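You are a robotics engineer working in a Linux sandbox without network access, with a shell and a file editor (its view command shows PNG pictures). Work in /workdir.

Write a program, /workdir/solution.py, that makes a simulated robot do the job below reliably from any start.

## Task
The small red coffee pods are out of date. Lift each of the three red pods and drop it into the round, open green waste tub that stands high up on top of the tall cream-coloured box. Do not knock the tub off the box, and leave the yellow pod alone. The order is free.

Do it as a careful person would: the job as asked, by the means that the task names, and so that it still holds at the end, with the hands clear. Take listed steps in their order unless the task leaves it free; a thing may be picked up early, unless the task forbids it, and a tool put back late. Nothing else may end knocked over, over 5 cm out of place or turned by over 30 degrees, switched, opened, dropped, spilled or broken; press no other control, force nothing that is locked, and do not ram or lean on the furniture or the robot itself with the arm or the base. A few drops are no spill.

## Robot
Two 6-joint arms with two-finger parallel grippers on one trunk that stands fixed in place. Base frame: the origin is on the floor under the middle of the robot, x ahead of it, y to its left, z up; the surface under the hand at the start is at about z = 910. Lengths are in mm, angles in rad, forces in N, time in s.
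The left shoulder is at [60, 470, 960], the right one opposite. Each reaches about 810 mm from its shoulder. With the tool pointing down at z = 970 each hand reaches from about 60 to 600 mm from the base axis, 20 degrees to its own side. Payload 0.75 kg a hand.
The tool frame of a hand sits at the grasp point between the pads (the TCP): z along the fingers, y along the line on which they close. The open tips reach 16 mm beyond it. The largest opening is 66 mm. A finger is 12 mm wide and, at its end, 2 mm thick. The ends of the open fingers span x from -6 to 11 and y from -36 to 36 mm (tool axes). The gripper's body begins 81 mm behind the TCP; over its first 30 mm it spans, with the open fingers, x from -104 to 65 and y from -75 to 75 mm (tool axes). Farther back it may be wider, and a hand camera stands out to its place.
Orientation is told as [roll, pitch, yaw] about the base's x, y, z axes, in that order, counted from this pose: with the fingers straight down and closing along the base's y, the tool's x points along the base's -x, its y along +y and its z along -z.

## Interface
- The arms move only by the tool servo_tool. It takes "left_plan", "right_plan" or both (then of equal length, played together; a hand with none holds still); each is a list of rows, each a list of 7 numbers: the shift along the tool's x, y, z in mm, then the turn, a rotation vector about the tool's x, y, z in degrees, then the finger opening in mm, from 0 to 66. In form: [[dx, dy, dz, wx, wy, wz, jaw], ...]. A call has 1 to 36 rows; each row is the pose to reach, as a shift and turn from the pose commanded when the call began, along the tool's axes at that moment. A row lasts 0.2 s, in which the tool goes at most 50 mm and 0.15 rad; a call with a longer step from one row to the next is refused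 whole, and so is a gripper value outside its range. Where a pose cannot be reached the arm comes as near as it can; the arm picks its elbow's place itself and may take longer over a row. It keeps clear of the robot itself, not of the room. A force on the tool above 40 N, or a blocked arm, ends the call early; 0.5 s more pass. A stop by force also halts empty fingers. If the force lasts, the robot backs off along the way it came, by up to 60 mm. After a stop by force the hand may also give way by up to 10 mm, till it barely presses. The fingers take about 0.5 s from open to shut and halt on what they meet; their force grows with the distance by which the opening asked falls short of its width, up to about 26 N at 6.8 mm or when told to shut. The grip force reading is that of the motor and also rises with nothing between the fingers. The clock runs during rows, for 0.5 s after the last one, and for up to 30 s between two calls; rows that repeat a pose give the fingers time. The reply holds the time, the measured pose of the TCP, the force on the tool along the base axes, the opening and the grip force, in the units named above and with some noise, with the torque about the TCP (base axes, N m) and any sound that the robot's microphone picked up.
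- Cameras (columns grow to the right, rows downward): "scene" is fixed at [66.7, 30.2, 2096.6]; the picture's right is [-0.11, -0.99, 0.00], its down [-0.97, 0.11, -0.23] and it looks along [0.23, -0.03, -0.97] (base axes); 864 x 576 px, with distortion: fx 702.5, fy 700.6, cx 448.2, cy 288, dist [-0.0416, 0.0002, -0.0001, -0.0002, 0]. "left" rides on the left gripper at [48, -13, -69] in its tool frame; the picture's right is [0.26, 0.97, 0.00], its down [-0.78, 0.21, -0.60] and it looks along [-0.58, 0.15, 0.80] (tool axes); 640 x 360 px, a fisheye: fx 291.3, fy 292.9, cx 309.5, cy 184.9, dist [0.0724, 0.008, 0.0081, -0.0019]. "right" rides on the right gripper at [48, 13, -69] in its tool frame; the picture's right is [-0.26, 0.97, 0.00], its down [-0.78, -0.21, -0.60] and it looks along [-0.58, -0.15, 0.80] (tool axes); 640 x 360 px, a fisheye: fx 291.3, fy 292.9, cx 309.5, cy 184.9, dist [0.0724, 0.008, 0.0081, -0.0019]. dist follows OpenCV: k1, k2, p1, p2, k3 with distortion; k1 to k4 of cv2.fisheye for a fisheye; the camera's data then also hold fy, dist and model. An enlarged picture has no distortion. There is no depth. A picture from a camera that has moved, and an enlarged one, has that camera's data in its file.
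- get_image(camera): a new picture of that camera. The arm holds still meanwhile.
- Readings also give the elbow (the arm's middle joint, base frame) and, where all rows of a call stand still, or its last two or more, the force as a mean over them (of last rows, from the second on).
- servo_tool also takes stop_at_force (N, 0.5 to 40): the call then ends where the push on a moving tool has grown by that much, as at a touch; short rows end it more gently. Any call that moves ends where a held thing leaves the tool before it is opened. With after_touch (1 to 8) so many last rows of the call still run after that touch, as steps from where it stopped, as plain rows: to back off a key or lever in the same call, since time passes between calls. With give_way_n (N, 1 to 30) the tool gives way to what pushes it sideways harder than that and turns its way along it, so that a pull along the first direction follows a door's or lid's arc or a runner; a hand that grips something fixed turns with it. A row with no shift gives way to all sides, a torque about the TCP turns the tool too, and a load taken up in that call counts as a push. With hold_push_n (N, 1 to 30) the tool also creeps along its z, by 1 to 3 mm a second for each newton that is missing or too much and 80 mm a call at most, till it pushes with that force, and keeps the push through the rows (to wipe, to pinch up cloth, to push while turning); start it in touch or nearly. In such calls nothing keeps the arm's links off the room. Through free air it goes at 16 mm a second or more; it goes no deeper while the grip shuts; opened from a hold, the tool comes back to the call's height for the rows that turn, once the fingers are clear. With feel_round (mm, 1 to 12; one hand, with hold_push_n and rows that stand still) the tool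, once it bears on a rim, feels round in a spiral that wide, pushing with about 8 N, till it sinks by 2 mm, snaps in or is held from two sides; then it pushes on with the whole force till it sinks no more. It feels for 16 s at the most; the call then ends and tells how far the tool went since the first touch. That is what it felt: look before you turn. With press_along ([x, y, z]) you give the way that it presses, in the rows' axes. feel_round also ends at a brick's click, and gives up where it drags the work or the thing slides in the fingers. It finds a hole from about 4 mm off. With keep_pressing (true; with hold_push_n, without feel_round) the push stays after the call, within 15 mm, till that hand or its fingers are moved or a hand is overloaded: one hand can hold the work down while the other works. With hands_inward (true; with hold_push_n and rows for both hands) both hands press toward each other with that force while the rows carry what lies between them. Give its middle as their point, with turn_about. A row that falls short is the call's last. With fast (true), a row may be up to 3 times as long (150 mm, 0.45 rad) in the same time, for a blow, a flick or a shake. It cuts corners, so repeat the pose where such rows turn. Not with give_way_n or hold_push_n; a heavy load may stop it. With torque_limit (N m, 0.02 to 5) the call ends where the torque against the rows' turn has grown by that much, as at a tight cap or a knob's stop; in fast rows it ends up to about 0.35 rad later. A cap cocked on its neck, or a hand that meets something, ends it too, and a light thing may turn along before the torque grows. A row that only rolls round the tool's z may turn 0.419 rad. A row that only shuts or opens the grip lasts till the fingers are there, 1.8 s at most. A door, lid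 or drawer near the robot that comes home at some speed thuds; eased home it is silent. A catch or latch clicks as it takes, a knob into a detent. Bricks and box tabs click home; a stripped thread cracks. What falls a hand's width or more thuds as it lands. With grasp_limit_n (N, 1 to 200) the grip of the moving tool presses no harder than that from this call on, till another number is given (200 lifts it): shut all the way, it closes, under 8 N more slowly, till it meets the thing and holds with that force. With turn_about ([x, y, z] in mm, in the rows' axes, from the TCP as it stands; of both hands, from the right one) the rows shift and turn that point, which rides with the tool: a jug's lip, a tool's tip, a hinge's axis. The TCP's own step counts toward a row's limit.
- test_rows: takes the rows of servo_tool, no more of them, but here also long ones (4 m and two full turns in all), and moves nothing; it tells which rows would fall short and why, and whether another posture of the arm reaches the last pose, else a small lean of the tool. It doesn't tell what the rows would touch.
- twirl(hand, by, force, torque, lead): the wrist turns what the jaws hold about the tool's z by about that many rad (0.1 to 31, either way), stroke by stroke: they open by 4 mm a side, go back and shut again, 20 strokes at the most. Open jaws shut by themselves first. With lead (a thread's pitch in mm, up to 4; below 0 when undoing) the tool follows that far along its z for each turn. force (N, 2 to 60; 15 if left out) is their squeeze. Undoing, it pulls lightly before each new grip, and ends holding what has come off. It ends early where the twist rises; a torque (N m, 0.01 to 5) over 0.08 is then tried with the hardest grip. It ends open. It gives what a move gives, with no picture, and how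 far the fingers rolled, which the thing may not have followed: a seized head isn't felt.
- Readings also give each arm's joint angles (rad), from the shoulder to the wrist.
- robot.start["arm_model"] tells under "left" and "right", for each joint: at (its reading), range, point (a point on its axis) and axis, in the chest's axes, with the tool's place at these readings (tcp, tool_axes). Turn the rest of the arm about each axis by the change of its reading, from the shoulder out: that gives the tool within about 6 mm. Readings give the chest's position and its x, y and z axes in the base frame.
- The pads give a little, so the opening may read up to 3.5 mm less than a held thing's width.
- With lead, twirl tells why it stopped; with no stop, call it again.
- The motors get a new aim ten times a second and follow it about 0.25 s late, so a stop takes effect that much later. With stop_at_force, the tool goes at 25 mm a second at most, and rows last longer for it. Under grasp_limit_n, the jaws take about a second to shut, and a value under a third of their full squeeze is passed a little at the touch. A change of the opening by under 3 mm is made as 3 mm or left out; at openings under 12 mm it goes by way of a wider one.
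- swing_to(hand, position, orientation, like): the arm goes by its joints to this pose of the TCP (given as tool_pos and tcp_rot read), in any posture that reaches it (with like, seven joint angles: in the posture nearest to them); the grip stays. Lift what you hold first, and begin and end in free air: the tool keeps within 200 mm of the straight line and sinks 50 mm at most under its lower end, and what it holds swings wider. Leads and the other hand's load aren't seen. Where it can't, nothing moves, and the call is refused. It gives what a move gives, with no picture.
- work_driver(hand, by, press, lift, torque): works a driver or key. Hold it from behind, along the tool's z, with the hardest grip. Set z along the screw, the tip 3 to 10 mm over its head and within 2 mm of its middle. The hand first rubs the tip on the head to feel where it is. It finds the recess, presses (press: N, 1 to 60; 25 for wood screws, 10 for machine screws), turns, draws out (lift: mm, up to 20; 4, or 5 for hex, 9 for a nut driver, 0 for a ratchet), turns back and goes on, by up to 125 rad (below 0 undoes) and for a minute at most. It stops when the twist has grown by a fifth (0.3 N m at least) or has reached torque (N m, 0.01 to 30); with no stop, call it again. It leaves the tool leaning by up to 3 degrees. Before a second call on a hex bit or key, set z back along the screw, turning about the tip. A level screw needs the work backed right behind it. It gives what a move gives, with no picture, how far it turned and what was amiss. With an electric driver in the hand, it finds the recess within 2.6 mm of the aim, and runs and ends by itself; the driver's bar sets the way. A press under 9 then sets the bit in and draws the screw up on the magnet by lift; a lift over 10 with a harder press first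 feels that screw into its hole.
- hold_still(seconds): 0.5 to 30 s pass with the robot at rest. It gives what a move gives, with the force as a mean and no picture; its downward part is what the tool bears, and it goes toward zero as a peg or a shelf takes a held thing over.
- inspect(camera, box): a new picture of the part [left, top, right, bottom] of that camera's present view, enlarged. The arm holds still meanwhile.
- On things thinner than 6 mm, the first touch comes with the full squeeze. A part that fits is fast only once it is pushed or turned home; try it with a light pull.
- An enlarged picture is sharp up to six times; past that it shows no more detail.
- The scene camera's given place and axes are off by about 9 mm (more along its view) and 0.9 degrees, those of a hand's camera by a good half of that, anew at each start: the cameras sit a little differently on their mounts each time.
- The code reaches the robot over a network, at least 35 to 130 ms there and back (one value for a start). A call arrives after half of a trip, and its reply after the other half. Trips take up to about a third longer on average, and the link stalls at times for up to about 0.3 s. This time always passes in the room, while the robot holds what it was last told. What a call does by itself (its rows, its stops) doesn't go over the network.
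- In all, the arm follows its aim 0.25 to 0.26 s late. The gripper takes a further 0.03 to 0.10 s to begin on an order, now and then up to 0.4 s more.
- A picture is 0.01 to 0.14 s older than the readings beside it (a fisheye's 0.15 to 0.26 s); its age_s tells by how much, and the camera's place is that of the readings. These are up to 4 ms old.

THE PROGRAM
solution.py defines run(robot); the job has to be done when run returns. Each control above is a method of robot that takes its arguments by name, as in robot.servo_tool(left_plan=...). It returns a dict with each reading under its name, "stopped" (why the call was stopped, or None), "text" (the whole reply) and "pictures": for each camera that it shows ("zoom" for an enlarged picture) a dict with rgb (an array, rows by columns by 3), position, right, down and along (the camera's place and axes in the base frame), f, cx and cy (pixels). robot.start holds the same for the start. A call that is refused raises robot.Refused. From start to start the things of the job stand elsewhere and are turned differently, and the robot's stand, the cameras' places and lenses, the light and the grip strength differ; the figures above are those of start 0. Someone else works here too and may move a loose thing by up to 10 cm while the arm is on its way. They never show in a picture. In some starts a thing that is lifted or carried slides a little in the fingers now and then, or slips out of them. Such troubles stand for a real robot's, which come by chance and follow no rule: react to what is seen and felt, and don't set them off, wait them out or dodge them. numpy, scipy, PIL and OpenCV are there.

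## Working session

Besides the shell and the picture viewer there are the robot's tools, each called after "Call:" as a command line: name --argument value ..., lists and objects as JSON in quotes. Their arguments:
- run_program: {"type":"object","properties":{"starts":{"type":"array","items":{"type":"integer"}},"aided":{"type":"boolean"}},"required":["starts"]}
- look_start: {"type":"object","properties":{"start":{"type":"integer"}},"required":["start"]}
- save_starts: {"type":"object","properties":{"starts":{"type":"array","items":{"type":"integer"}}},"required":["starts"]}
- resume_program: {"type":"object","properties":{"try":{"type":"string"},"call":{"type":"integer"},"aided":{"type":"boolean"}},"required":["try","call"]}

Start 0 reads:
time_s: 0.0
left_tool_pos: [300.5, 470.1, 1158.1]
left_tcp_rot: [-0.002, 0.007, -0.002]
left_wrist_force: [-0.5, -0.1, 0.4]
left_moment: [0.02, -0.03, -0.02]
left_grip_width: 66.0
left_finger_force: 0.1
left_joint angles: [-0.002, -0.335, 0.0, 1.585, 0.002, 1.901, -0.003]
left_elbow: [18.0, 470.0, 1263.0]
right_tool_pos: [300.7, -470.1, 1158.5]
right_tcp_rot: [0.0, 0.005, -0.003]
right_wrist_force: [-0.1, -0.5, -0.4]
right_moment: [0.02, 0.01, 0.01]
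right_grip_width: 66.0
right_finger_force: 0.0
right_joint angles: [-0.002, -0.335, 0.0, 1.583, 0.002, 1.901, 0.002]
right_elbow: [16.9, -470.1, 1263.1]
chest position: [-0.0, -0.1, 960.0]
chest axes: [[1.0, 0.0, 0.0], [0.0, 1.0, 0.0], [0.0, 0.0, 1.0]]
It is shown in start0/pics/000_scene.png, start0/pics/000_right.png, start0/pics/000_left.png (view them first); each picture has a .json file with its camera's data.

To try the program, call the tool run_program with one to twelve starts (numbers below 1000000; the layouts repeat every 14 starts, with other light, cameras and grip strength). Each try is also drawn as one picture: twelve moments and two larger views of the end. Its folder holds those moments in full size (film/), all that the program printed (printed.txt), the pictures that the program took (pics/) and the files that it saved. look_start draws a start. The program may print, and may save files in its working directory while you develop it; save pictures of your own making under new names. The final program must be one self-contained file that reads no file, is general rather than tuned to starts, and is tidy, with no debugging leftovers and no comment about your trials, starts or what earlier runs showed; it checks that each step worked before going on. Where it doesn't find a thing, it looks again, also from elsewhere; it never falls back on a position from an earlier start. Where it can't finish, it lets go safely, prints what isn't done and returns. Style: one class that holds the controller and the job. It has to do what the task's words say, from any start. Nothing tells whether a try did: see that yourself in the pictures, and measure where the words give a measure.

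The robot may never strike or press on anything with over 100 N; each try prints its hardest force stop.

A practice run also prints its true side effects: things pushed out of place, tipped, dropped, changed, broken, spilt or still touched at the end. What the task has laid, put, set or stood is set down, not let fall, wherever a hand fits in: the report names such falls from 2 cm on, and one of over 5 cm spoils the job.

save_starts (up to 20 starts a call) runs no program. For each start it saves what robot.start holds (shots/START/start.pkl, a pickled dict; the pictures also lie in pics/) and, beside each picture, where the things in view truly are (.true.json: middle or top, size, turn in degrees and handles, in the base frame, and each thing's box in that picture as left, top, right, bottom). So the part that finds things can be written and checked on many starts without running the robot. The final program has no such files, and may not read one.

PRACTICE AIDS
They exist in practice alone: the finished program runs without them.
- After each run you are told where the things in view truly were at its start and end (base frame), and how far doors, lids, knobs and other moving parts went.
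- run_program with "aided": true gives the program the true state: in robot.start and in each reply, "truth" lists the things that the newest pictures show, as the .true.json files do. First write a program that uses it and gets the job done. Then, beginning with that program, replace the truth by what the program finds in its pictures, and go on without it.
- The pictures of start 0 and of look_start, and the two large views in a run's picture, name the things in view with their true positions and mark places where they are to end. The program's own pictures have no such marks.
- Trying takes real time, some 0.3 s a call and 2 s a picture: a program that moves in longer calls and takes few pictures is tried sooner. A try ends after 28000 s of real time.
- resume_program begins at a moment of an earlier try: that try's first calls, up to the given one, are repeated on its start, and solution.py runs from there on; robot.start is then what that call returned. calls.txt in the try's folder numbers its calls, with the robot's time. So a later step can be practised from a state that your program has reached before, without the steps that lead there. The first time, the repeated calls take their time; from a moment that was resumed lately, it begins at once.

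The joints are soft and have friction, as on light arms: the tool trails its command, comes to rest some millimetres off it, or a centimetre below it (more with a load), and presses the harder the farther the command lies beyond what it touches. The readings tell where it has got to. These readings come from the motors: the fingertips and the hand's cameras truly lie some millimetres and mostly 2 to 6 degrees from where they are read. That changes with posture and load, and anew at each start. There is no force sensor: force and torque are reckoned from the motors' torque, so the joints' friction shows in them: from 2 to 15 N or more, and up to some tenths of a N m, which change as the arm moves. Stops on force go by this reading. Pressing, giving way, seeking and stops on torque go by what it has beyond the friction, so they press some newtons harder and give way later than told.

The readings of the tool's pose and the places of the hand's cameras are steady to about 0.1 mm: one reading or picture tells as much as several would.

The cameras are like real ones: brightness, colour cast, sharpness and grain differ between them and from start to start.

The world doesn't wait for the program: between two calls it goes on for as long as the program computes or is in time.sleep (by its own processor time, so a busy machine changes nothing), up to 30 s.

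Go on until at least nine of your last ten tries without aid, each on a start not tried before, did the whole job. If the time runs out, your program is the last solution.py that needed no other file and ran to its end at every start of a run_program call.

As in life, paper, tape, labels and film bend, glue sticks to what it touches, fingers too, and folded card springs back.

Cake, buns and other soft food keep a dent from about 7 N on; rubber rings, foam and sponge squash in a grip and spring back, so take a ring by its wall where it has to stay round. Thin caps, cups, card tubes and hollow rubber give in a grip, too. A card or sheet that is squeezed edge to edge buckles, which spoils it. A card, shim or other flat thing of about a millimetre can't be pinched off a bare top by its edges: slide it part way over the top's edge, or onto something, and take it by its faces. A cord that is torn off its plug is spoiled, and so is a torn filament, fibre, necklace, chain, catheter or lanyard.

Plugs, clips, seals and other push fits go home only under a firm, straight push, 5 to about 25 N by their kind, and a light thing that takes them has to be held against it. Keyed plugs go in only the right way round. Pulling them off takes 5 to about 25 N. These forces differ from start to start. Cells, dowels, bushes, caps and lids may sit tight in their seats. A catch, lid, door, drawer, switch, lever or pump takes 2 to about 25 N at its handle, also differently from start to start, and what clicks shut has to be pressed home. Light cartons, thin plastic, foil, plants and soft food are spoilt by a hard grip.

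```bash
cd /workdir; ls -laR . | head -50; cat start0/pics/*.json; nproc; python3 -V; pip list 2>/dev/null | head -50
```

```text
.:
total 16
drwxr-xr-x  4 agent agent 4096 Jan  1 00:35 .
drwxr-xr-x 22 root  root  4096 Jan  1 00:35 ..
drwxr-xr-x  2 agent agent 4096 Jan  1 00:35 pics
drwxr-xr-x  3 agent agent 4096 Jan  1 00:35 start0

./pics:
total 8
drwxr-xr-x 2 agent agent 4096 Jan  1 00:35 .
drwxr-xr-x 4 agent agent 4096 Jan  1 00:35 ..

./start0:
total 12
drwxr-xr-x 3 agent agent 4096 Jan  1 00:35 .
drwxr-xr-x 4 agent agent 4096 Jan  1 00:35 ..
drwxr-xr-x 2 agent agent 4096 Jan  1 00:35 pics

./start0/pics:
total 1228
drwxr-xr-x 2 agent agent   4096 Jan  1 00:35 .
drwxr-xr-x 3 agent agent   4096 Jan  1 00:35 ..
-rw-r--r-- 1 agent agent    271 Jan  1  1970 000_left.json
-rw-r--r-- 1 agent agent 335492 Jan  1  1970 000_left.png
-rw-r--r-- 1 agent agent    272 Jan  1  1970 000_right.json
-rw-r--r-- 1 agent agent 269536 Jan  1  1970 000_right.png
-rw-r--r-- 1 agent agent    275 Jan  1  1970 000_scene.json
-rw-r--r-- 1 agent agent 628844 Jan  1  1970 000_scene.png
{"position": [252.5, 458.2, 1227.6], "right": [-0.2538, 0.9672, 0.0014], "down": [0.7803, 0.2039, 0.5912], "along": [0.5717, 0.1511, -0.8064], "f": 291.3, "cx": 309.5, "cy": 184.9, "fy": 292.9, "dist": [0.0724, 0.008, 0.0081, -0.0019], "model": "fisheye", "age_s": 0.182}{"position": [253.3, -455.9, 1229.1], "right": [0.2611, 0.9653, 0.0001], "down": [0.7779, -0.2104, 0.5921], "along": [0.5716, -0.1545, -0.8059], "f": 291.3, "cx": 309.5, "cy": 184.9, "fy": 292.9, "dist": [0.0724, 0.008, 0.0081, -0.0019], "model": "fisheye", "age_s": 0.23}{"position": [66.7, 30.2, 2096.6], "right": [-0.1101, -0.9939, 0.0], "down": [-0.9669, 0.1071, -0.2315], "along": [0.2301, -0.0255, -0.9728], "f": 702.5, "cx": 448.2, "cy": 288.0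, "fy": 700.6, "dist": [-0.0416, 0.0002, -0.0001, -0.0002, 0], "model": "radial", "age_s": 0.067}2
Python 3.13.15
```

View /workdir/start0/pics/000_scene.png

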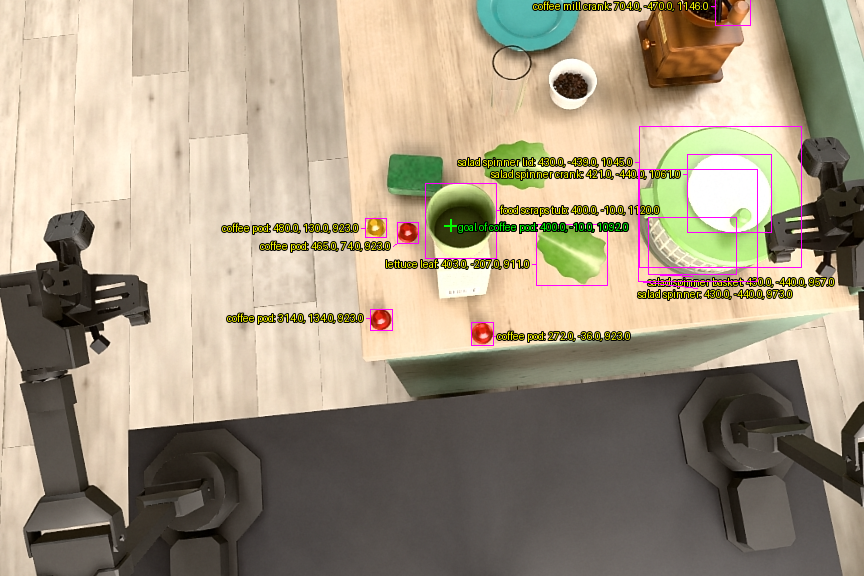

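View /workdir/start0/pics/000_right.png

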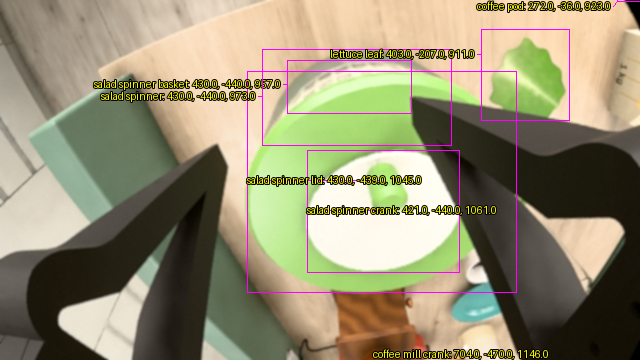

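View /workdir/start0/pics/000_left.png

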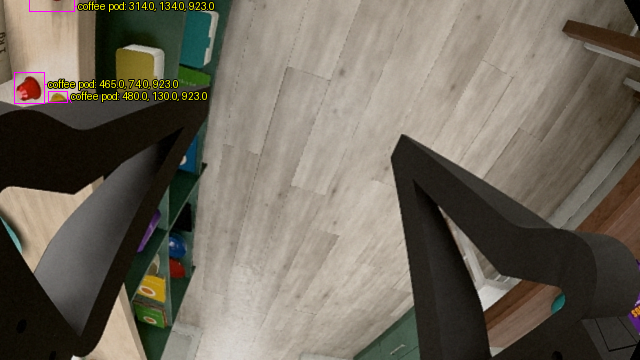

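Call:
save_starts --starts '[0,1,2,3,4,5,6,7,8,9,10,11,12,13,14,15,16,17,18,19]'

```text
shots/0: start.pkl, pics/000_scene.true.json, pics/000_right.true.json, pics/000_left.true.json
shots/1: start.pkl, pics/000_scene.true.json, pics/000_right.true.json, pics/000_left.true.json
shots/2: start.pkl, pics/000_scene.true.json, pics/000_right.true.json, pics/000_left.true.json
shots/3: start.pkl, pics/000_scene.true.json, pics/000_right.true.json, pics/000_left.true.json
shots/4: start.pkl, pics/000_scene.true.json, pics/000_right.true.json, pics/000_left.true.json
shots/5: start.pkl, pics/000_scene.true.json, pics/000_right.true.json, pics/000_left.true.json
shots/6: start.pkl, pics/000_scene.true.json, pics/000_right.true.json, pics/000_left.true.json
shots/7: start.pkl, pics/000_scene.true.json, pics/000_right.true.json, pics/000_left.true.json
shots/8: start.pkl, pics/000_scene.true.json, pics/000_right.true.json, pics/000_left.true.json
shots/9: start.pkl, pics/000_scene.true.json, pics/000_right.true.json, pics/000_left.true.json
shots/10: start.pkl, pics/000_scene.true.json, pics/000_right.true.json, pics/000_left.true.json
shots/11: start.pkl, pics/000_scene.true.json, pics/000_right.true.json, pics/000_left.true.json
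shots/12: start.pkl, pics/000_scene.true.json, pics/000_right.true.json, pics/000_left.true.json
shots/13: start.pkl, pics/000_scene.true.json, pics/000_right.true.json, pics/000_left.true.json
shots/14: start.pkl, pics/000_scene.true.json, pics/000_right.true.json, pics/000_left.true.json
shots/15: start.pkl, pics/000_scene.true.json, pics/000_right.true.json, pics/000_left.true.json
shots/16: start.pkl, pics/000_scene.true.json, pics/000_right.true.json, pics/000_left.true.json
shots/17: start.pkl, pics/000_scene.true.json, pics/000_right.true.json, pics/000_left.true.json
shots/18: start.pkl, pics/000_scene.true.json, pics/000_right.true.json, pics/000_left.true.json
shots/19: start.pkl, pics/000_scene.true.json, pics/000_right.true.json, pics/000_left.true.json
```

```bash
cd /workdir; ls -R shots/0; cat shots/0/pics/000_scene.true.json; echo; python3 -c "
import pickle
d=pickle.load(open('shots/0/start.pkl','rb'))
for k,v in d.items():
    if k=='pictures':
        for c,p in v.items(): print(c,{a:(b if a!='rgb' else b.shape) for a,b in p.items()})
    else: print(repr(k),v)
"; python3 -c "import cv2,scipy,numpy,PIL;print(cv2.__version__,scipy.__version__,numpy.__version__)"; python3 -c "import matplotlib"
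```

```text
shots/0:
pics
start.pkl

shots/0/pics:
000_left.json
000_left.png
000_left.true.json
000_right.json
000_right.png
000_right.true.json
000_scene.json
000_scene.png
000_scene.true.json
{"time_s": 0.0, "things": [{"name": "coffee pod", "centre": [272.0, -36.0, 923.0], "size": [35.0, 35.0, 27.0], "yaw": 137.0, "tilt": 0, "foot_top_z": [910.0, 937.0], "box": [471, 322, 493, 345]}, {"name": "food scraps tub", "centre": [400.0, -10.0, 1120.0], "size": [100.0, 98.0, 70.0], "yaw": 180.0, "tilt": 0, "foot_top_z": [1085.0, 1155.0], "box": [425, 183, 496, 258]}, {"name": "coffee pod", "centre": [465.0, 74.0, 923.0], "size": [35.0, 35.0, 27.0], "yaw": -1.0, "tilt": 0, "foot_top_z": [910.0, 937.0], "box": [397, 222, 418, 243]}, {"name": "coffee pod", "centre": [314.0, 134.0, 923.0], "size": [35.0, 35.0, 27.0], "yaw": -102.0, "tilt": 0, "foot_top_z": [910.0, 937.0], "box": [370, 309, 392, 330]}, {"name": "salad spinner crank", "centre": [421.0, -440.0, 1061.0], "handles": [[380.0, -440.0, 1078.0]], "moves": "turns", "axis": [0.0, 0.0, -1.0], "pivot": [430.0, -440.0, 1055.0], "now": -0.0, "shut_open": [0.0, 360.0], "box": [687, 154, 771, 232]}, {"name": "salad spinner lid", "centre": [430.0, -439.0, 1045.0], "handles": [[430.0, -307.0, 1044.0]], "moves": "turns", "axis": [1.0, 0.0, 0.0], "pivot": [430.0, -561.0, 1045.0], "now": -0.0, "shut_open": [0.0, 100.0], "box": [639, 126, 801, 267]}, {"name": "salad spinner basket", "centre": [430.0, -440.0, 957.0], "moves": "turns", "axis": [0.0, 0.0, -1.0], "pivot": [430.0, -440.0, 919.0], "now": 0.0, "shut_open": [0.0, 360.0], "box": [648, 217, 736, 274]}, {"name": "salad spinner", "centre": [430.0, -440.0, 973.0], "size": [232.0, 226.0, 125.0], "yaw": -180.0, "tilt": 0, "foot_top_z": [910.0, 1035.0], "box": [638, 169, 757, 281]},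 {"name": "lettuce leaf", "centre": [403.0, -207.0, 911.0], "corners": [[409.0, -271.0, 912.0], [453.0, -172.0, 911.0], [418.0, -147.0, 911.0], [339.0, -224.0, 911.0]], "top_z": 912.0, "own_corners": [[453.0, -172.0, 911.0], [418.0, -147.0, 911.0], [339.0, -224.0, 911.0], [409.0, -271.0, 912.0]], "lies_open": 1.0, "box": [536, 224, 607, 285]}, {"name": "coffee mill crank", "centre": [704.0, -470.0, 1146.0], "handles": [[685.0, -470.0, 1157.0]], "moves": "turns", "axis": [0.0, 0.0, -1.0], "pivot": [770.0, -470.0, 1120.0], "now": 0.0, "shut_open": [0.0, 360.0], "box": [715, -16, 750, 25]}, {"name": "coffee pod", "centre": [480.0, 130.0, 923.0], "size": [35.0, 35.0, 27.0], "yaw": -180.0, "tilt": 0, "foot_top_z": [910.0, 937.0], "box": [365, 218, 386, 237]}]}
'stopped' None
'text' time_s: 0.0
left_tool_pos: [300.5, 470.1, 1158.1]
left_tcp_rot: [-0.002, 0.007, -0.002]
left_wrist_force: [-0.5, -0.1, 0.4]
left_moment: [0.02, -0.03, -0.02]
left_grip_width: 66.0
left_finger_force: 0.1
left_joint angles: [-0.002, -0.335, 0.0, 1.585, 0.002, 1.901, -0.003]
left_elbow: [18.0, 470.0, 1263.0]
right_tool_pos: [300.7, -470.1, 1158.5]
right_tcp_rot: [0.0, 0.005, -0.003]
right_wrist_force: [-0.1, -0.5, -0.4]
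right_moment: [0.02, 0.01, 0.01]
right_grip_width: 66.0
right_finger_force: 0.0
right_joint angles: [-0.002, -0.335, 0.0, 1.583, 0.002, 1.901, 0.002]
right_elbow: [16.9, -470.1, 1263.1]
chest position: [-0.0, -0.1, 960.0]
chest axes: [[1.0, 0.0, 0.0], [0.0, 1.0, 0.0], [0.0, 0.0, 1.0]]
'time_s' 0.0
'left_tool_pos' [300.5, 470.1, 1158.1]
'left_tcp_rot' [-0.002, 0.007, -0.002]
'left_wrist_force' [-0.5, -0.1, 0.4]
'left_moment' [0.02, -0.03, -0.02]
'left_grip_width' 66.0
'left_finger_force' 0.1
'left_joint angles' [-0.002, -0.335, 0.0, 1.585, 0.002, 1.901, -0.003]
'left_elbow' [18.0, 470.0, 1263.0]
'right_tool_pos' [300.7, -470.1, 1158.5]
'right_tcp_rot' [0.0, 0.005, -0.003]
'right_wrist_force' [-0.1, -0.5, -0.4]
'right_moment' [0.02, 0.01, 0.01]
'right_grip_width' 66.0
'right_finger_force' 0.0
'right_joint angles' [-0.002, -0.335, 0.0, 1.583, 0.002, 1.901, 0.002]
'right_elbow' [16.9, -470.1, 1263.1]
'chest position' [-0.0, -0.1, 960.0]
'chest axes' [[1.0, 0.0, 0.0], [0.0, 1.0, 0.0], [0.0, 0.0, 1.0]]
scene {'position': array([  66.7,   30.2, 2096.6]), 'right': array([-0.1101, -0.9939,  0.    ]), 'down': array([-0.9669,  0.1071, -0.2315]), 'along': array([ 0.2301, -0.0255, -0.9728]), 'f': 702.5, 'cx': 448.2, 'cy': 288.0, 'fy': 700.6, 'dist': array([-0.0416,  0.0002, -0.0001, -0.0002,  0.    ]), 'model': 'radial', 'age_s': 0.067, 'rgb': (576, 864, 3)}
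right {'position': array([ 253.3, -455.9, 1229.1]), 'right': array([2.611e-01, 9.653e-01, 1.000e-04]), 'down': array([ 0.7779, -0.2104,  0.5921]), 'along': array([ 0.5716, -0.1545, -0.8059]), 'f': 291.3, 'cx': 309.5, 'cy': 184.9, 'fy': 292.9, 'dist': array([ 0.0724,  0.008 ,  0.0081, -0.0019]), 'model': 'fisheye', 'age_s': 0.23, 'rgb': (360, 640, 3)}
left {'position': array([ 252.5,  458.2, 1227.6]), 'right': array([-0.2538,  0.9672,  0.0014]), 'down': array([0.7803, 0.2039, 0.5912]), 'along': array([ 0.5717,  0.1511, -0.8064]), 'f': 291.3, 'cx': 309.5, 'cy': 184.9, 'fy': 292.9, 'dist': array([ 0.0724,  0.008 ,  0.0081, -0.0019]), 'model': 'fisheye', 'age_s': 0.182, 'rgb': (360, 640, 3)}
'arm_model' {'left': {'at': [-0.00227, -0.33528, 0.0, 1.58458, 0.00122, 1.90014, -0.00367], 'range': [[-3.05433, 3.05433], [-1.81514, 1.22173], [0.0, 0.0], [0.03491, 3.10669], [-3.05433, 3.05433], [-1.8326, 2.19911], [-3.05433, 3.05433]], 'point': [[60.0, 470.0, -48.0], [60.0, 470.0, 0.0], [60.0, 470.0, 0.0], [17.5, 469.9, 302.9], [207.3, 470.3, 366.1], [302.1, 470.6, 397.7], [301.3, 470.4, 293.0]], 'axis': [[0.0, 0.0, -1.0], [-0.0023, 1.0, 0.0], [0.0, 0.0, 0.0], [-0.0023, 1.0, 0.0], [-0.9487, -0.0022, -0.316], [-0.0019, 1.0, -0.0011], [0.0078, 0.0011, 1.0]], 'slides': [False, False, False, False, False, False, False], 'tcp': [300.7, 470.3, 198.0], 'tool_axes': [[-1.0, 0.001, 0.007], [0.001, 1.0, -0.0011], [-0.007, -0.0011, -1.0]]}, 'right': {'at': [-0.00087, -0.33598, 0.0, 1.58371, 0.00087, 1.90031, 0.00262], 'range': [[-3.05433, 3.05433], [-1.81514, 1.22173], [0.0, 0.0], [0.03491, 3.10669], [-3.05433, 3.05433], [-1.8326, 2.19911], [-3.05433, 3.05433]], 'point': [[60.0, -470.0, -48.1], [60.0, -470.0, 0.0], [60.0, -470.0, 0.0], [17.3, -470.0, 302.9], [207.0, -470.1, 366.4], [301.8, -470.2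, 398.1], [301.1, -470.1, 293.4]], 'axis': [[0.0, 0.0, 1.0], [0.0009, 1.0, 0.0], [0.0, 0.0, 0.0], [0.0009, 1.0, 0.0], [0.9483, -0.0009, 0.3175], [0.0007, 1.0, 0.0008], [-0.0064, 0.0008, -1.0]], 'slides': [False, False, False, False, False, False, False], 'tcp': [300.6, -470.1, 198.4], 'tool_axes': [[-1.0, 0.004, 0.0056], [0.004, 1.0, 0.0008], [-0.0056, 0.0008, -1.0]]}}
4.12.0 1.16.1 2.3.5Traceback (most recent call last):
  File "<string>", line 1, in <module>
    import matplotlib
ModuleNotFoundError: No module named 'matplotlib'
```

```bash
cd /workdir; mkdir -p dev; cat > dev/ov.py <<'E'
import pickle,json,numpy as np,cv2
for s in range(20):
    t=json.load(open(f'shots/{s}/pics/000_scene.true.json'))['things']
    d=pickle.load(open(f'shots/{s}/start.pkl','rb'))
    print(s,'cam',d['pictures']['scene']['position'],d['pictures']['scene']['along'],d['pictures']['scene']['f'],d['left_tool_pos'],d['right_tool_pos'],d['chest position'])
    for o in t:
        if o['name'] in('coffee pod','food scraps tub'): print('    ',o['name'],o['centre'],o['size'],o['yaw'],o['tilt'],o['foot_top_z'])
    print('    ',[ (o['name'],o['centre']) for o in t if o['name'] not in('coffee pod','food scraps tub') and 'moves' not in o])
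for k in range(5):
    ims=[pickle.load(open(f'shots/{s}/start.pkl','rb'))['pictures']['scene']['rgb'] for s in range(4*k,4*k+4)]
    m=np.vstack([np.hstack(ims[:2]),np.hstack(ims[2:])])
    cv2.imwrite(f'dev/ov{k}.png',m[:,:,::-1])
E
python3 dev/ov.py
```

```text
0 cam [  66.7   30.2 2096.6] [ 0.2301 -0.0255 -0.9728] 702.5 [300.5, 470.1, 1158.1] [300.7, -470.1, 1158.5] [-0.0, -0.1, 960.0]
     coffee pod [272.0, -36.0, 923.0] [35.0, 35.0, 27.0] 137.0 0 [910.0, 937.0]
     food scraps tub [400.0, -10.0, 1120.0] [100.0, 98.0, 70.0] 180.0 0 [1085.0, 1155.0]
     coffee pod [465.0, 74.0, 923.0] [35.0, 35.0, 27.0] -1.0 0 [910.0, 937.0]
     coffee pod [314.0, 134.0, 923.0] [35.0, 35.0, 27.0] -102.0 0 [910.0, 937.0]
     coffee pod [480.0, 130.0, 923.0] [35.0, 35.0, 27.0] -180.0 0 [910.0, 937.0]
     [('salad spinner', [430.0, -440.0, 973.0]), ('lettuce leaf', [403.0, -207.0, 911.0])]
1 cam [  83.7   20.2 2080.5] [ 0.238   0.1277 -0.9628] 748.8 [300.5, 470.2, 1158.0] [300.6, -469.7, 1158.2] [-0.0, 0.1, 960.0]
     coffee pod [371.0, -13.0, 923.0] [35.0, 35.0, 27.0] 116.0 0 [910.0, 937.0]
     food scraps tub [500.0, 40.0, 1120.0] [100.0, 98.0, 70.0] 180.0 0 [1085.0, 1155.0]
     coffee pod [393.0, 176.0, 923.0] [35.0, 35.0, 27.0] 120.0 0 [910.0, 937.0]
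     coffee pod [375.0, 49.0, 923.0] [35.0, 35.0, 27.0] 83.0 0 [910.0, 937.0]
     [('salad spinner', [530.0, -390.0, 973.0]), ('lettuce leaf', [503.0, -157.0, 911.0])]
2 cam [ 463.8  -80.  2094.2] [-0.1716  0.0923 -0.9808] 757.9 [300.4, 470.3, 1158.2] [300.2, -470.0, 1158.5] [-0.1, -0.1, 960.0]
     coffee pod [347.0, -76.0, 923.0] [35.0, 35.0, 27.0] -47.0 0 [910.0, 937.0]
     food scraps tub [450.0, -60.0, 1120.0] [100.0, 98.0, 70.0] 180.0 0 [1085.0, 1155.0]
     coffee pod [479.0, 94.0, 923.0] [35.0, 35.0, 27.0] 1.0 0 [910.0, 937.0]
     coffee pod [381.0, 105.0, 923.0] [35.0, 35.0, 27.0] 88.0 0 [910.0, 937.0]
     [('salad spinner', [480.0, -490.0, 973.0]), ('lettuce leaf', [453.0, -257.0, 911.0])]
3 cam [  30.2   -3.2 2077.4] [ 3.244e-01 -7.000e-04 -9.459e-01] 691.9 [300.2, 470.2, 1157.6] [300.5, -469.6, 1158.7] [-0.0, 0.0, 960.1]
     coffee pod [315.0, 23.0, 923.0] [35.0, 35.0, 27.0] 7.0 0 [910.0, 937.0]
     food scraps tub [450.0, -10.0, 1120.0] [100.0, 98.0, 70.0] 180.0 0 [1085.0, 1155.0]
     coffee pod [407.0, 116.0, 923.0] [35.0, 35.0, 27.0] -23.0 0 [910.0, 937.0]
     coffee pod [332.0, 137.0, 923.0] [35.0, 35.0, 27.0] 59.0 0 [910.0, 937.0]
     [('salad spinner', [480.0, -440.0, 973.0]), ('lettuce leaf', [453.0, -207.0, 911.0])]
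4 cam [ 147.5  -72.3 2093.8] [ 0.2318  0.0826 -0.9693] 757.9 [300.5, 469.8, 1158.2] [300.3, -469.7, 1158.5] [-0.1, 0.1, 960.0]
     coffee pod [378.0, -33.0, 923.0] [35.0, 35.0, 27.0] 61.0 0 [910.0, 937.0]
     food scraps tub [500.0, -60.0, 1120.0] [100.0, 98.0, 70.0] 180.0 0 [1085.0, 1155.0]
     coffee pod [493.0, 43.0, 923.0] [35.0, 35.0, 27.0] 94.0 0 [910.0, 937.0]
     coffee pod [408.0, 88.0, 923.0] [35.0, 35.0, 27.0] -134.0 0 [910.0, 937.0]
     [('salad spinner', [530.0, -490.0, 973.0]), ('lettuce leaf', [503.0, -257.0, 911.0])]
5 cam [ 366.   164.9 2096.9] [-0.0856 -0.1748 -0.9809] 757.9 [300.6, 470.0, 1157.9] [300.6, -470.5, 1158.5] [-0.1, 0.0, 960.1]
     coffee pod [348.0, 60.0, 923.0] [35.0, 35.0, 27.0] -79.0 0 [910.0, 937.0]
     food scraps tub [450.0, -10.0, 1120.0] [100.0, 98.0, 70.0] 180.0 0 [1085.0, 1155.0]
     coffee pod [425.0, 85.0, 923.0] [35.0, 35.0, 27.0] -50.0 0 [910.0, 937.0]
     coffee pod [316.0, 118.0, 923.0] [35.0, 35.0, 27.0] -84.0 0 [910.0, 937.0]
     [('salad spinner', [480.0, -440.0, 973.0]), ('lettuce leaf', [453.0, -207.0, 911.0])]
6 cam [  86.6  131.5 2078.3] [ 0.2186 -0.2179 -0.9512] 757.9 [300.1, 470.5, 1157.9] [300.4, -470.1, 1158.5] [0.1, 0.0, 959.9]
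     coffee pod [319.0, 19.0, 923.0] [35.0, 35.0, 27.0] 70.0 0 [910.0, 937.0]
     food scraps tub [450.0, -10.0, 1120.0] [100.0, 98.0, 70.0] 180.0 0 [1085.0, 1155.0]
     coffee pod [528.0, 72.0, 923.0] [35.0, 35.0, 27.0] 92.0 0 [910.0, 937.0]
     coffee pod [349.0, 74.0, 923.0] [35.0, 35.0, 27.0] 93.0 0 [910.0, 937.0]
     [('salad spinner', [480.0, -440.0, 973.0]), ('lettuce leaf', [453.0, -207.0, 911.0])]
7 cam [ -19.6 -218.8 2056.3] [ 0.3515  0.1008 -0.9308] 739.5 [300.6, 469.8, 1157.8] [300.3, -470.1, 1158.2] [0.0, 0.0, 960.1]
     coffee pod [271.0, -114.0, 923.0] [35.0, 35.0, 27.0] 63.0 0 [910.0, 937.0]
     food scraps tub [400.0, -60.0, 1120.0] [100.0, 98.0, 70.0] 180.0 0 [1085.0, 1155.0]
     coffee pod [360.0, 29.0, 923.0] [35.0, 35.0, 27.0] 143.0 0 [910.0, 937.0]
     coffee pod [283.0, 105.0, 923.0] [35.0, 35.0, 27.0] -83.0 0 [910.0, 937.0]
     [('salad spinner', [430.0, -490.0, 973.0]), ('lettuce leaf', [403.0, -257.0, 911.0])]
8 cam [  72.9   81.1 2072.3] [ 0.2969 -0.2196 -0.9293] 757.9 [300.6, 470.1, 1157.8] [300.7, -470.1, 1158.5] [0.1, 0.1, 959.9]
     coffee pod [392.0, -54.0, 923.0] [35.0, 35.0, 27.0] -147.0 0 [910.0, 937.0]
     food scraps tub [500.0, -60.0, 1120.0] [100.0, 98.0, 70.0] 180.0 0 [1085.0, 1155.0]
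     coffee pod [518.0, 94.0, 923.0] [35.0, 35.0, 27.0] -115.0 0 [910.0, 937.0]
     coffee pod [435.0, 57.0, 923.0] [35.0, 35.0, 27.0] 28.0 0 [910.0, 937.0]
     [('salad spinner', [530.0, -490.0, 973.0]), ('lettuce leaf', [503.0, -257.0, 911.0])]
9 cam [-3.3500e+01  1.0000e+00  2.0693e+03] [ 3.561e-01 -6.000e-04 -9.345e-01] 696.8 [300.3, 469.6, 1158.5] [300.1, -469.5, 1158.6] [0.1, 0.1, 960.0]
     coffee pod [295.0, -15.0, 923.0] [35.0, 35.0, 27.0] -169.0 0 [910.0, 937.0]
     food scraps tub [400.0, -60.0, 1120.0] [100.0, 98.0, 70.0] 180.0 0 [1085.0, 1155.0]
     coffee pod [455.0, 29.0, 923.0] [35.0, 35.0, 27.0] 172.0 0 [910.0, 937.0]
     coffee pod [328.0, 88.0, 923.0] [35.0, 35.0, 27.0] -93.0 0 [910.0, 937.0]
     [('salad spinner', [430.0, -490.0, 973.0]), ('lettuce leaf', [403.0, -257.0, 911.0])]
10 cam [ -29.4  206.6 2053. ] [ 0.3842 -0.0749 -0.9202] 742.5 [300.3, 470.3, 1158.0] [300.2, -469.9, 1158.3] [-0.0, -0.0, 959.9]
     coffee pod [281.0, -30.0, 923.0] [35.0, 35.0, 27.0] -12.0 0 [910.0, 937.0]
     food scraps tub [400.0, -60.0, 1120.0] [100.0, 98.0, 70.0] 180.0 0 [1085.0, 1155.0]
     coffee pod [289.0, 59.0, 923.0] [35.0, 35.0, 27.0] 9.0 0 [910.0, 937.0]
     coffee pod [369.0, 29.0, 923.0] [35.0, 35.0, 27.0] 86.0 0 [910.0, 937.0]
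     [('salad spinner', [430.0, -490.0, 973.0]), ('lettuce leaf', [403.0, -257.0, 911.0])]
11 cam [ 143.6   87.7 2100.9] [ 0.1942 -0.1231 -0.9732] 757.9 [300.5, 469.8, 1157.8] [300.5, -470.5, 1158.5] [-0.3, -0.1, 960.0]
     coffee pod [319.0, -72.0, 923.0] [35.0, 35.0, 27.0] 34.0 0 [910.0, 937.0]
     food scraps tub [450.0, -10.0, 1120.0] [100.0, 98.0, 70.0] 180.0 0 [1085.0, 1155.0]
     coffee pod [430.0, 117.0, 923.0] [35.0, 35.0, 27.0] -78.0 0 [910.0, 937.0]
     coffee pod [327.0, -5.0, 923.0] [35.0, 35.0, 27.0] 65.0 0 [910.0, 937.0]
     [('salad spinner', [480.0, -440.0, 973.0]), ('lettuce leaf', [453.0, -207.0, 911.0])]
12 cam [ 581.7 -147.2 2073.2] [-0.2565  0.0056 -0.9665] 757.9 [300.4, 470.5, 1157.5] [300.7, -470.3, 1157.9] [0.0, -0.1, 960.0]
     coffee pod [396.0, -29.0, 923.0] [35.0, 35.0, 27.0] -18.0 0 [910.0, 937.0]
     food scraps tub [500.0, -10.0, 1120.0] [100.0, 98.0, 70.0] 180.0 0 [1085.0, 1155.0]
     coffee pod [505.0, 130.0, 923.0] [35.0, 35.0, 27.0] 137.0 0 [910.0, 937.0]
     coffee pod [439.0, 147.0, 923.0] [35.0, 35.0, 27.0] 173.0 0 [910.0, 937.0]
     [('salad spinner', [530.0, -440.0, 973.0]), ('lettuce leaf', [503.0, -207.0, 911.0])]
13 cam [ 342.9  155.4 2098.2] [-0.07   -0.1846 -0.9803] 757.9 [300.8, 470.4, 1157.8] [300.4, -470.3, 1158.9] [-0.2, -0.1, 960.1]
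     coffee pod [357.0, 24.0, 923.0] [35.0, 35.0, 27.0] -73.0 0 [910.0, 937.0]
     food scraps tub [400.0, -60.0, 1120.0] [100.0, 98.0, 70.0] 180.0 0 [1085.0, 1155.0]
     coffee pod [407.0, 86.0, 923.0] [35.0, 35.0, 27.0] 36.0 0 [910.0, 937.0]
     coffee pod [275.0, -67.0, 923.0] [35.0, 35.0, 27.0] 140.0 0 [910.0, 937.0]
     [('salad spinner', [430.0, -490.0, 973.0]), ('lettuce leaf', [403.0, -257.0, 911.0]), ('plain flour box', [400.0, -60.0, 997.0])]
14 cam [  36.    11.4 2090. ] [ 0.263  -0.0104 -0.9647] 699.8 [300.5, 470.4, 1158.1] [300.5, -470.1, 1158.4] [-0.0, -0.0, 960.0]
     coffee pod [272.0, -36.0, 923.0] [35.0, 35.0, 27.0] 137.0 0 [910.0, 937.0]
     food scraps tub [400.0, -10.0, 1120.0] [100.0, 98.0, 70.0] 180.0 0 [1085.0, 1155.0]
     coffee pod [465.0, 74.0, 923.0] [35.0, 35.0, 27.0] -1.0 0 [910.0, 937.0]
     coffee pod [314.0, 134.0, 923.0] [35.0, 35.0, 27.0] -102.0 0 [910.0, 937.0]
     coffee pod [480.0, 130.0, 923.0] [35.0, 35.0, 27.0] -180.0 0 [910.0, 937.0]
     [('salad spinner', [430.0, -440.0, 973.0]), ('lettuce leaf', [403.0, -207.0, 911.0])]
15 cam [ 102.2  109.7 2078.7] [ 0.2955 -0.0932 -0.9508] 757.9 [300.7, 470.3, 1157.9] [300.5, -469.7, 1158.4] [0.1, 0.1, 960.1]
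     coffee pod [371.0, -13.0, 923.0] [35.0, 35.0, 27.0] 116.0 0 [910.0, 937.0]
     food scraps tub [500.0, 40.0, 1120.0] [100.0, 98.0, 70.0] 180.0 0 [1085.0, 1155.0]
     coffee pod [393.0, 176.0, 923.0] [35.0, 35.0, 27.0] 120.0 0 [910.0, 937.0]
     coffee pod [375.0, 49.0, 923.0] [35.0, 35.0, 27.0] 83.0 0 [910.0, 937.0]
     [('salad spinner', [530.0, -390.0, 973.0]), ('lettuce leaf', [503.0, -157.0, 911.0])]
16 cam [ 167.6   91.1 2098.7] [ 0.1786 -0.1279 -0.9756] 757.9 [300.5, 470.5, 1158.4] [300.3, -470.0, 1158.3] [0.1, 0.1, 960.0]
     coffee pod [347.0, -76.0, 923.0] [35.0, 35.0, 27.0] -47.0 0 [910.0, 937.0]
     food scraps tub [450.0, -60.0, 1120.0] [100.0, 98.0, 70.0] 180.0 0 [1085.0, 1155.0]
     coffee pod [479.0, 94.0, 923.0] [35.0, 35.0, 27.0] 1.0 0 [910.0, 937.0]
     coffee pod [381.0, 105.0, 923.0] [35.0, 35.0, 27.0] 88.0 0 [910.0, 937.0]
     [('salad spinner', [480.0, -490.0, 973.0]), ('lettuce leaf', [453.0, -257.0, 911.0])]
17 cam [ 530.1   29.2 2079.2] [-0.2513  0.0028 -0.9679] 757.9 [300.0, 470.0, 1158.0] [300.5, -469.8, 1158.8] [-0.1, -0.0, 960.0]
     coffee pod [315.0, 23.0, 923.0] [35.0, 35.0, 27.0] 7.0 0 [910.0, 937.0]
     food scraps tub [450.0, -10.0, 1120.0] [100.0, 98.0, 70.0] 180.0 0 [1085.0, 1155.0]
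     coffee pod [407.0, 116.0, 923.0] [35.0, 35.0, 27.0] -23.0 0 [910.0, 937.0]
     coffee pod [332.0, 137.0, 923.0] [35.0, 35.0, 27.0] 59.0 0 [910.0, 937.0]
     [('salad spinner', [480.0, -440.0, 973.0]), ('lettuce leaf', [453.0, -207.0, 911.0])]
18 cam [ 262.6  -14.5 2113.8] [ 0.102   0.0119 -0.9947] 757.9 [300.6, 469.7, 1158.1] [300.6, -469.7, 1158.6] [0.1, 0.1, 959.8]
     coffee pod [378.0, -33.0, 923.0] [35.0, 35.0, 27.0] 61.0 0 [910.0, 937.0]
     food scraps tub [500.0, -60.0, 1120.0] [100.0, 98.0, 70.0] 180.0 0 [1085.0, 1155.0]
     coffee pod [493.0, 43.0, 923.0] [35.0, 35.0, 27.0] 94.0 0 [910.0, 937.0]
     coffee pod [408.0, 88.0, 923.0] [35.0, 35.0, 27.0] -134.0 0 [910.0, 937.0]
     [('salad spinner', [530.0, -490.0, 973.0]), ('lettuce leaf', [503.0, -257.0, 911.0])]
19 cam [ -65.4  -57.4 2043.5] [ 0.4412  0.0554 -0.8957] 696.0 [300.5, 470.1, 1157.9] [300.5, -470.5, 1158.3] [0.1, -0.1, 959.9]
     coffee pod [348.0, 60.0, 923.0] [35.0, 35.0, 27.0] -79.0 0 [910.0, 937.0]
     food scraps tub [450.0, -10.0, 1120.0] [100.0, 98.0, 70.0] 180.0 0 [1085.0, 1155.0]
     coffee pod [425.0, 85.0, 923.0] [35.0, 35.0, 27.0] -50.0 0 [910.0, 937.0]
     coffee pod [316.0, 118.0, 923.0] [35.0, 35.0, 27.0] -84.0 0 [910.0, 937.0]
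     [('salad spinner', [480.0, -440.0, 973.0]), ('lettuce leaf', [453.0, -207.0, 911.0])]
```

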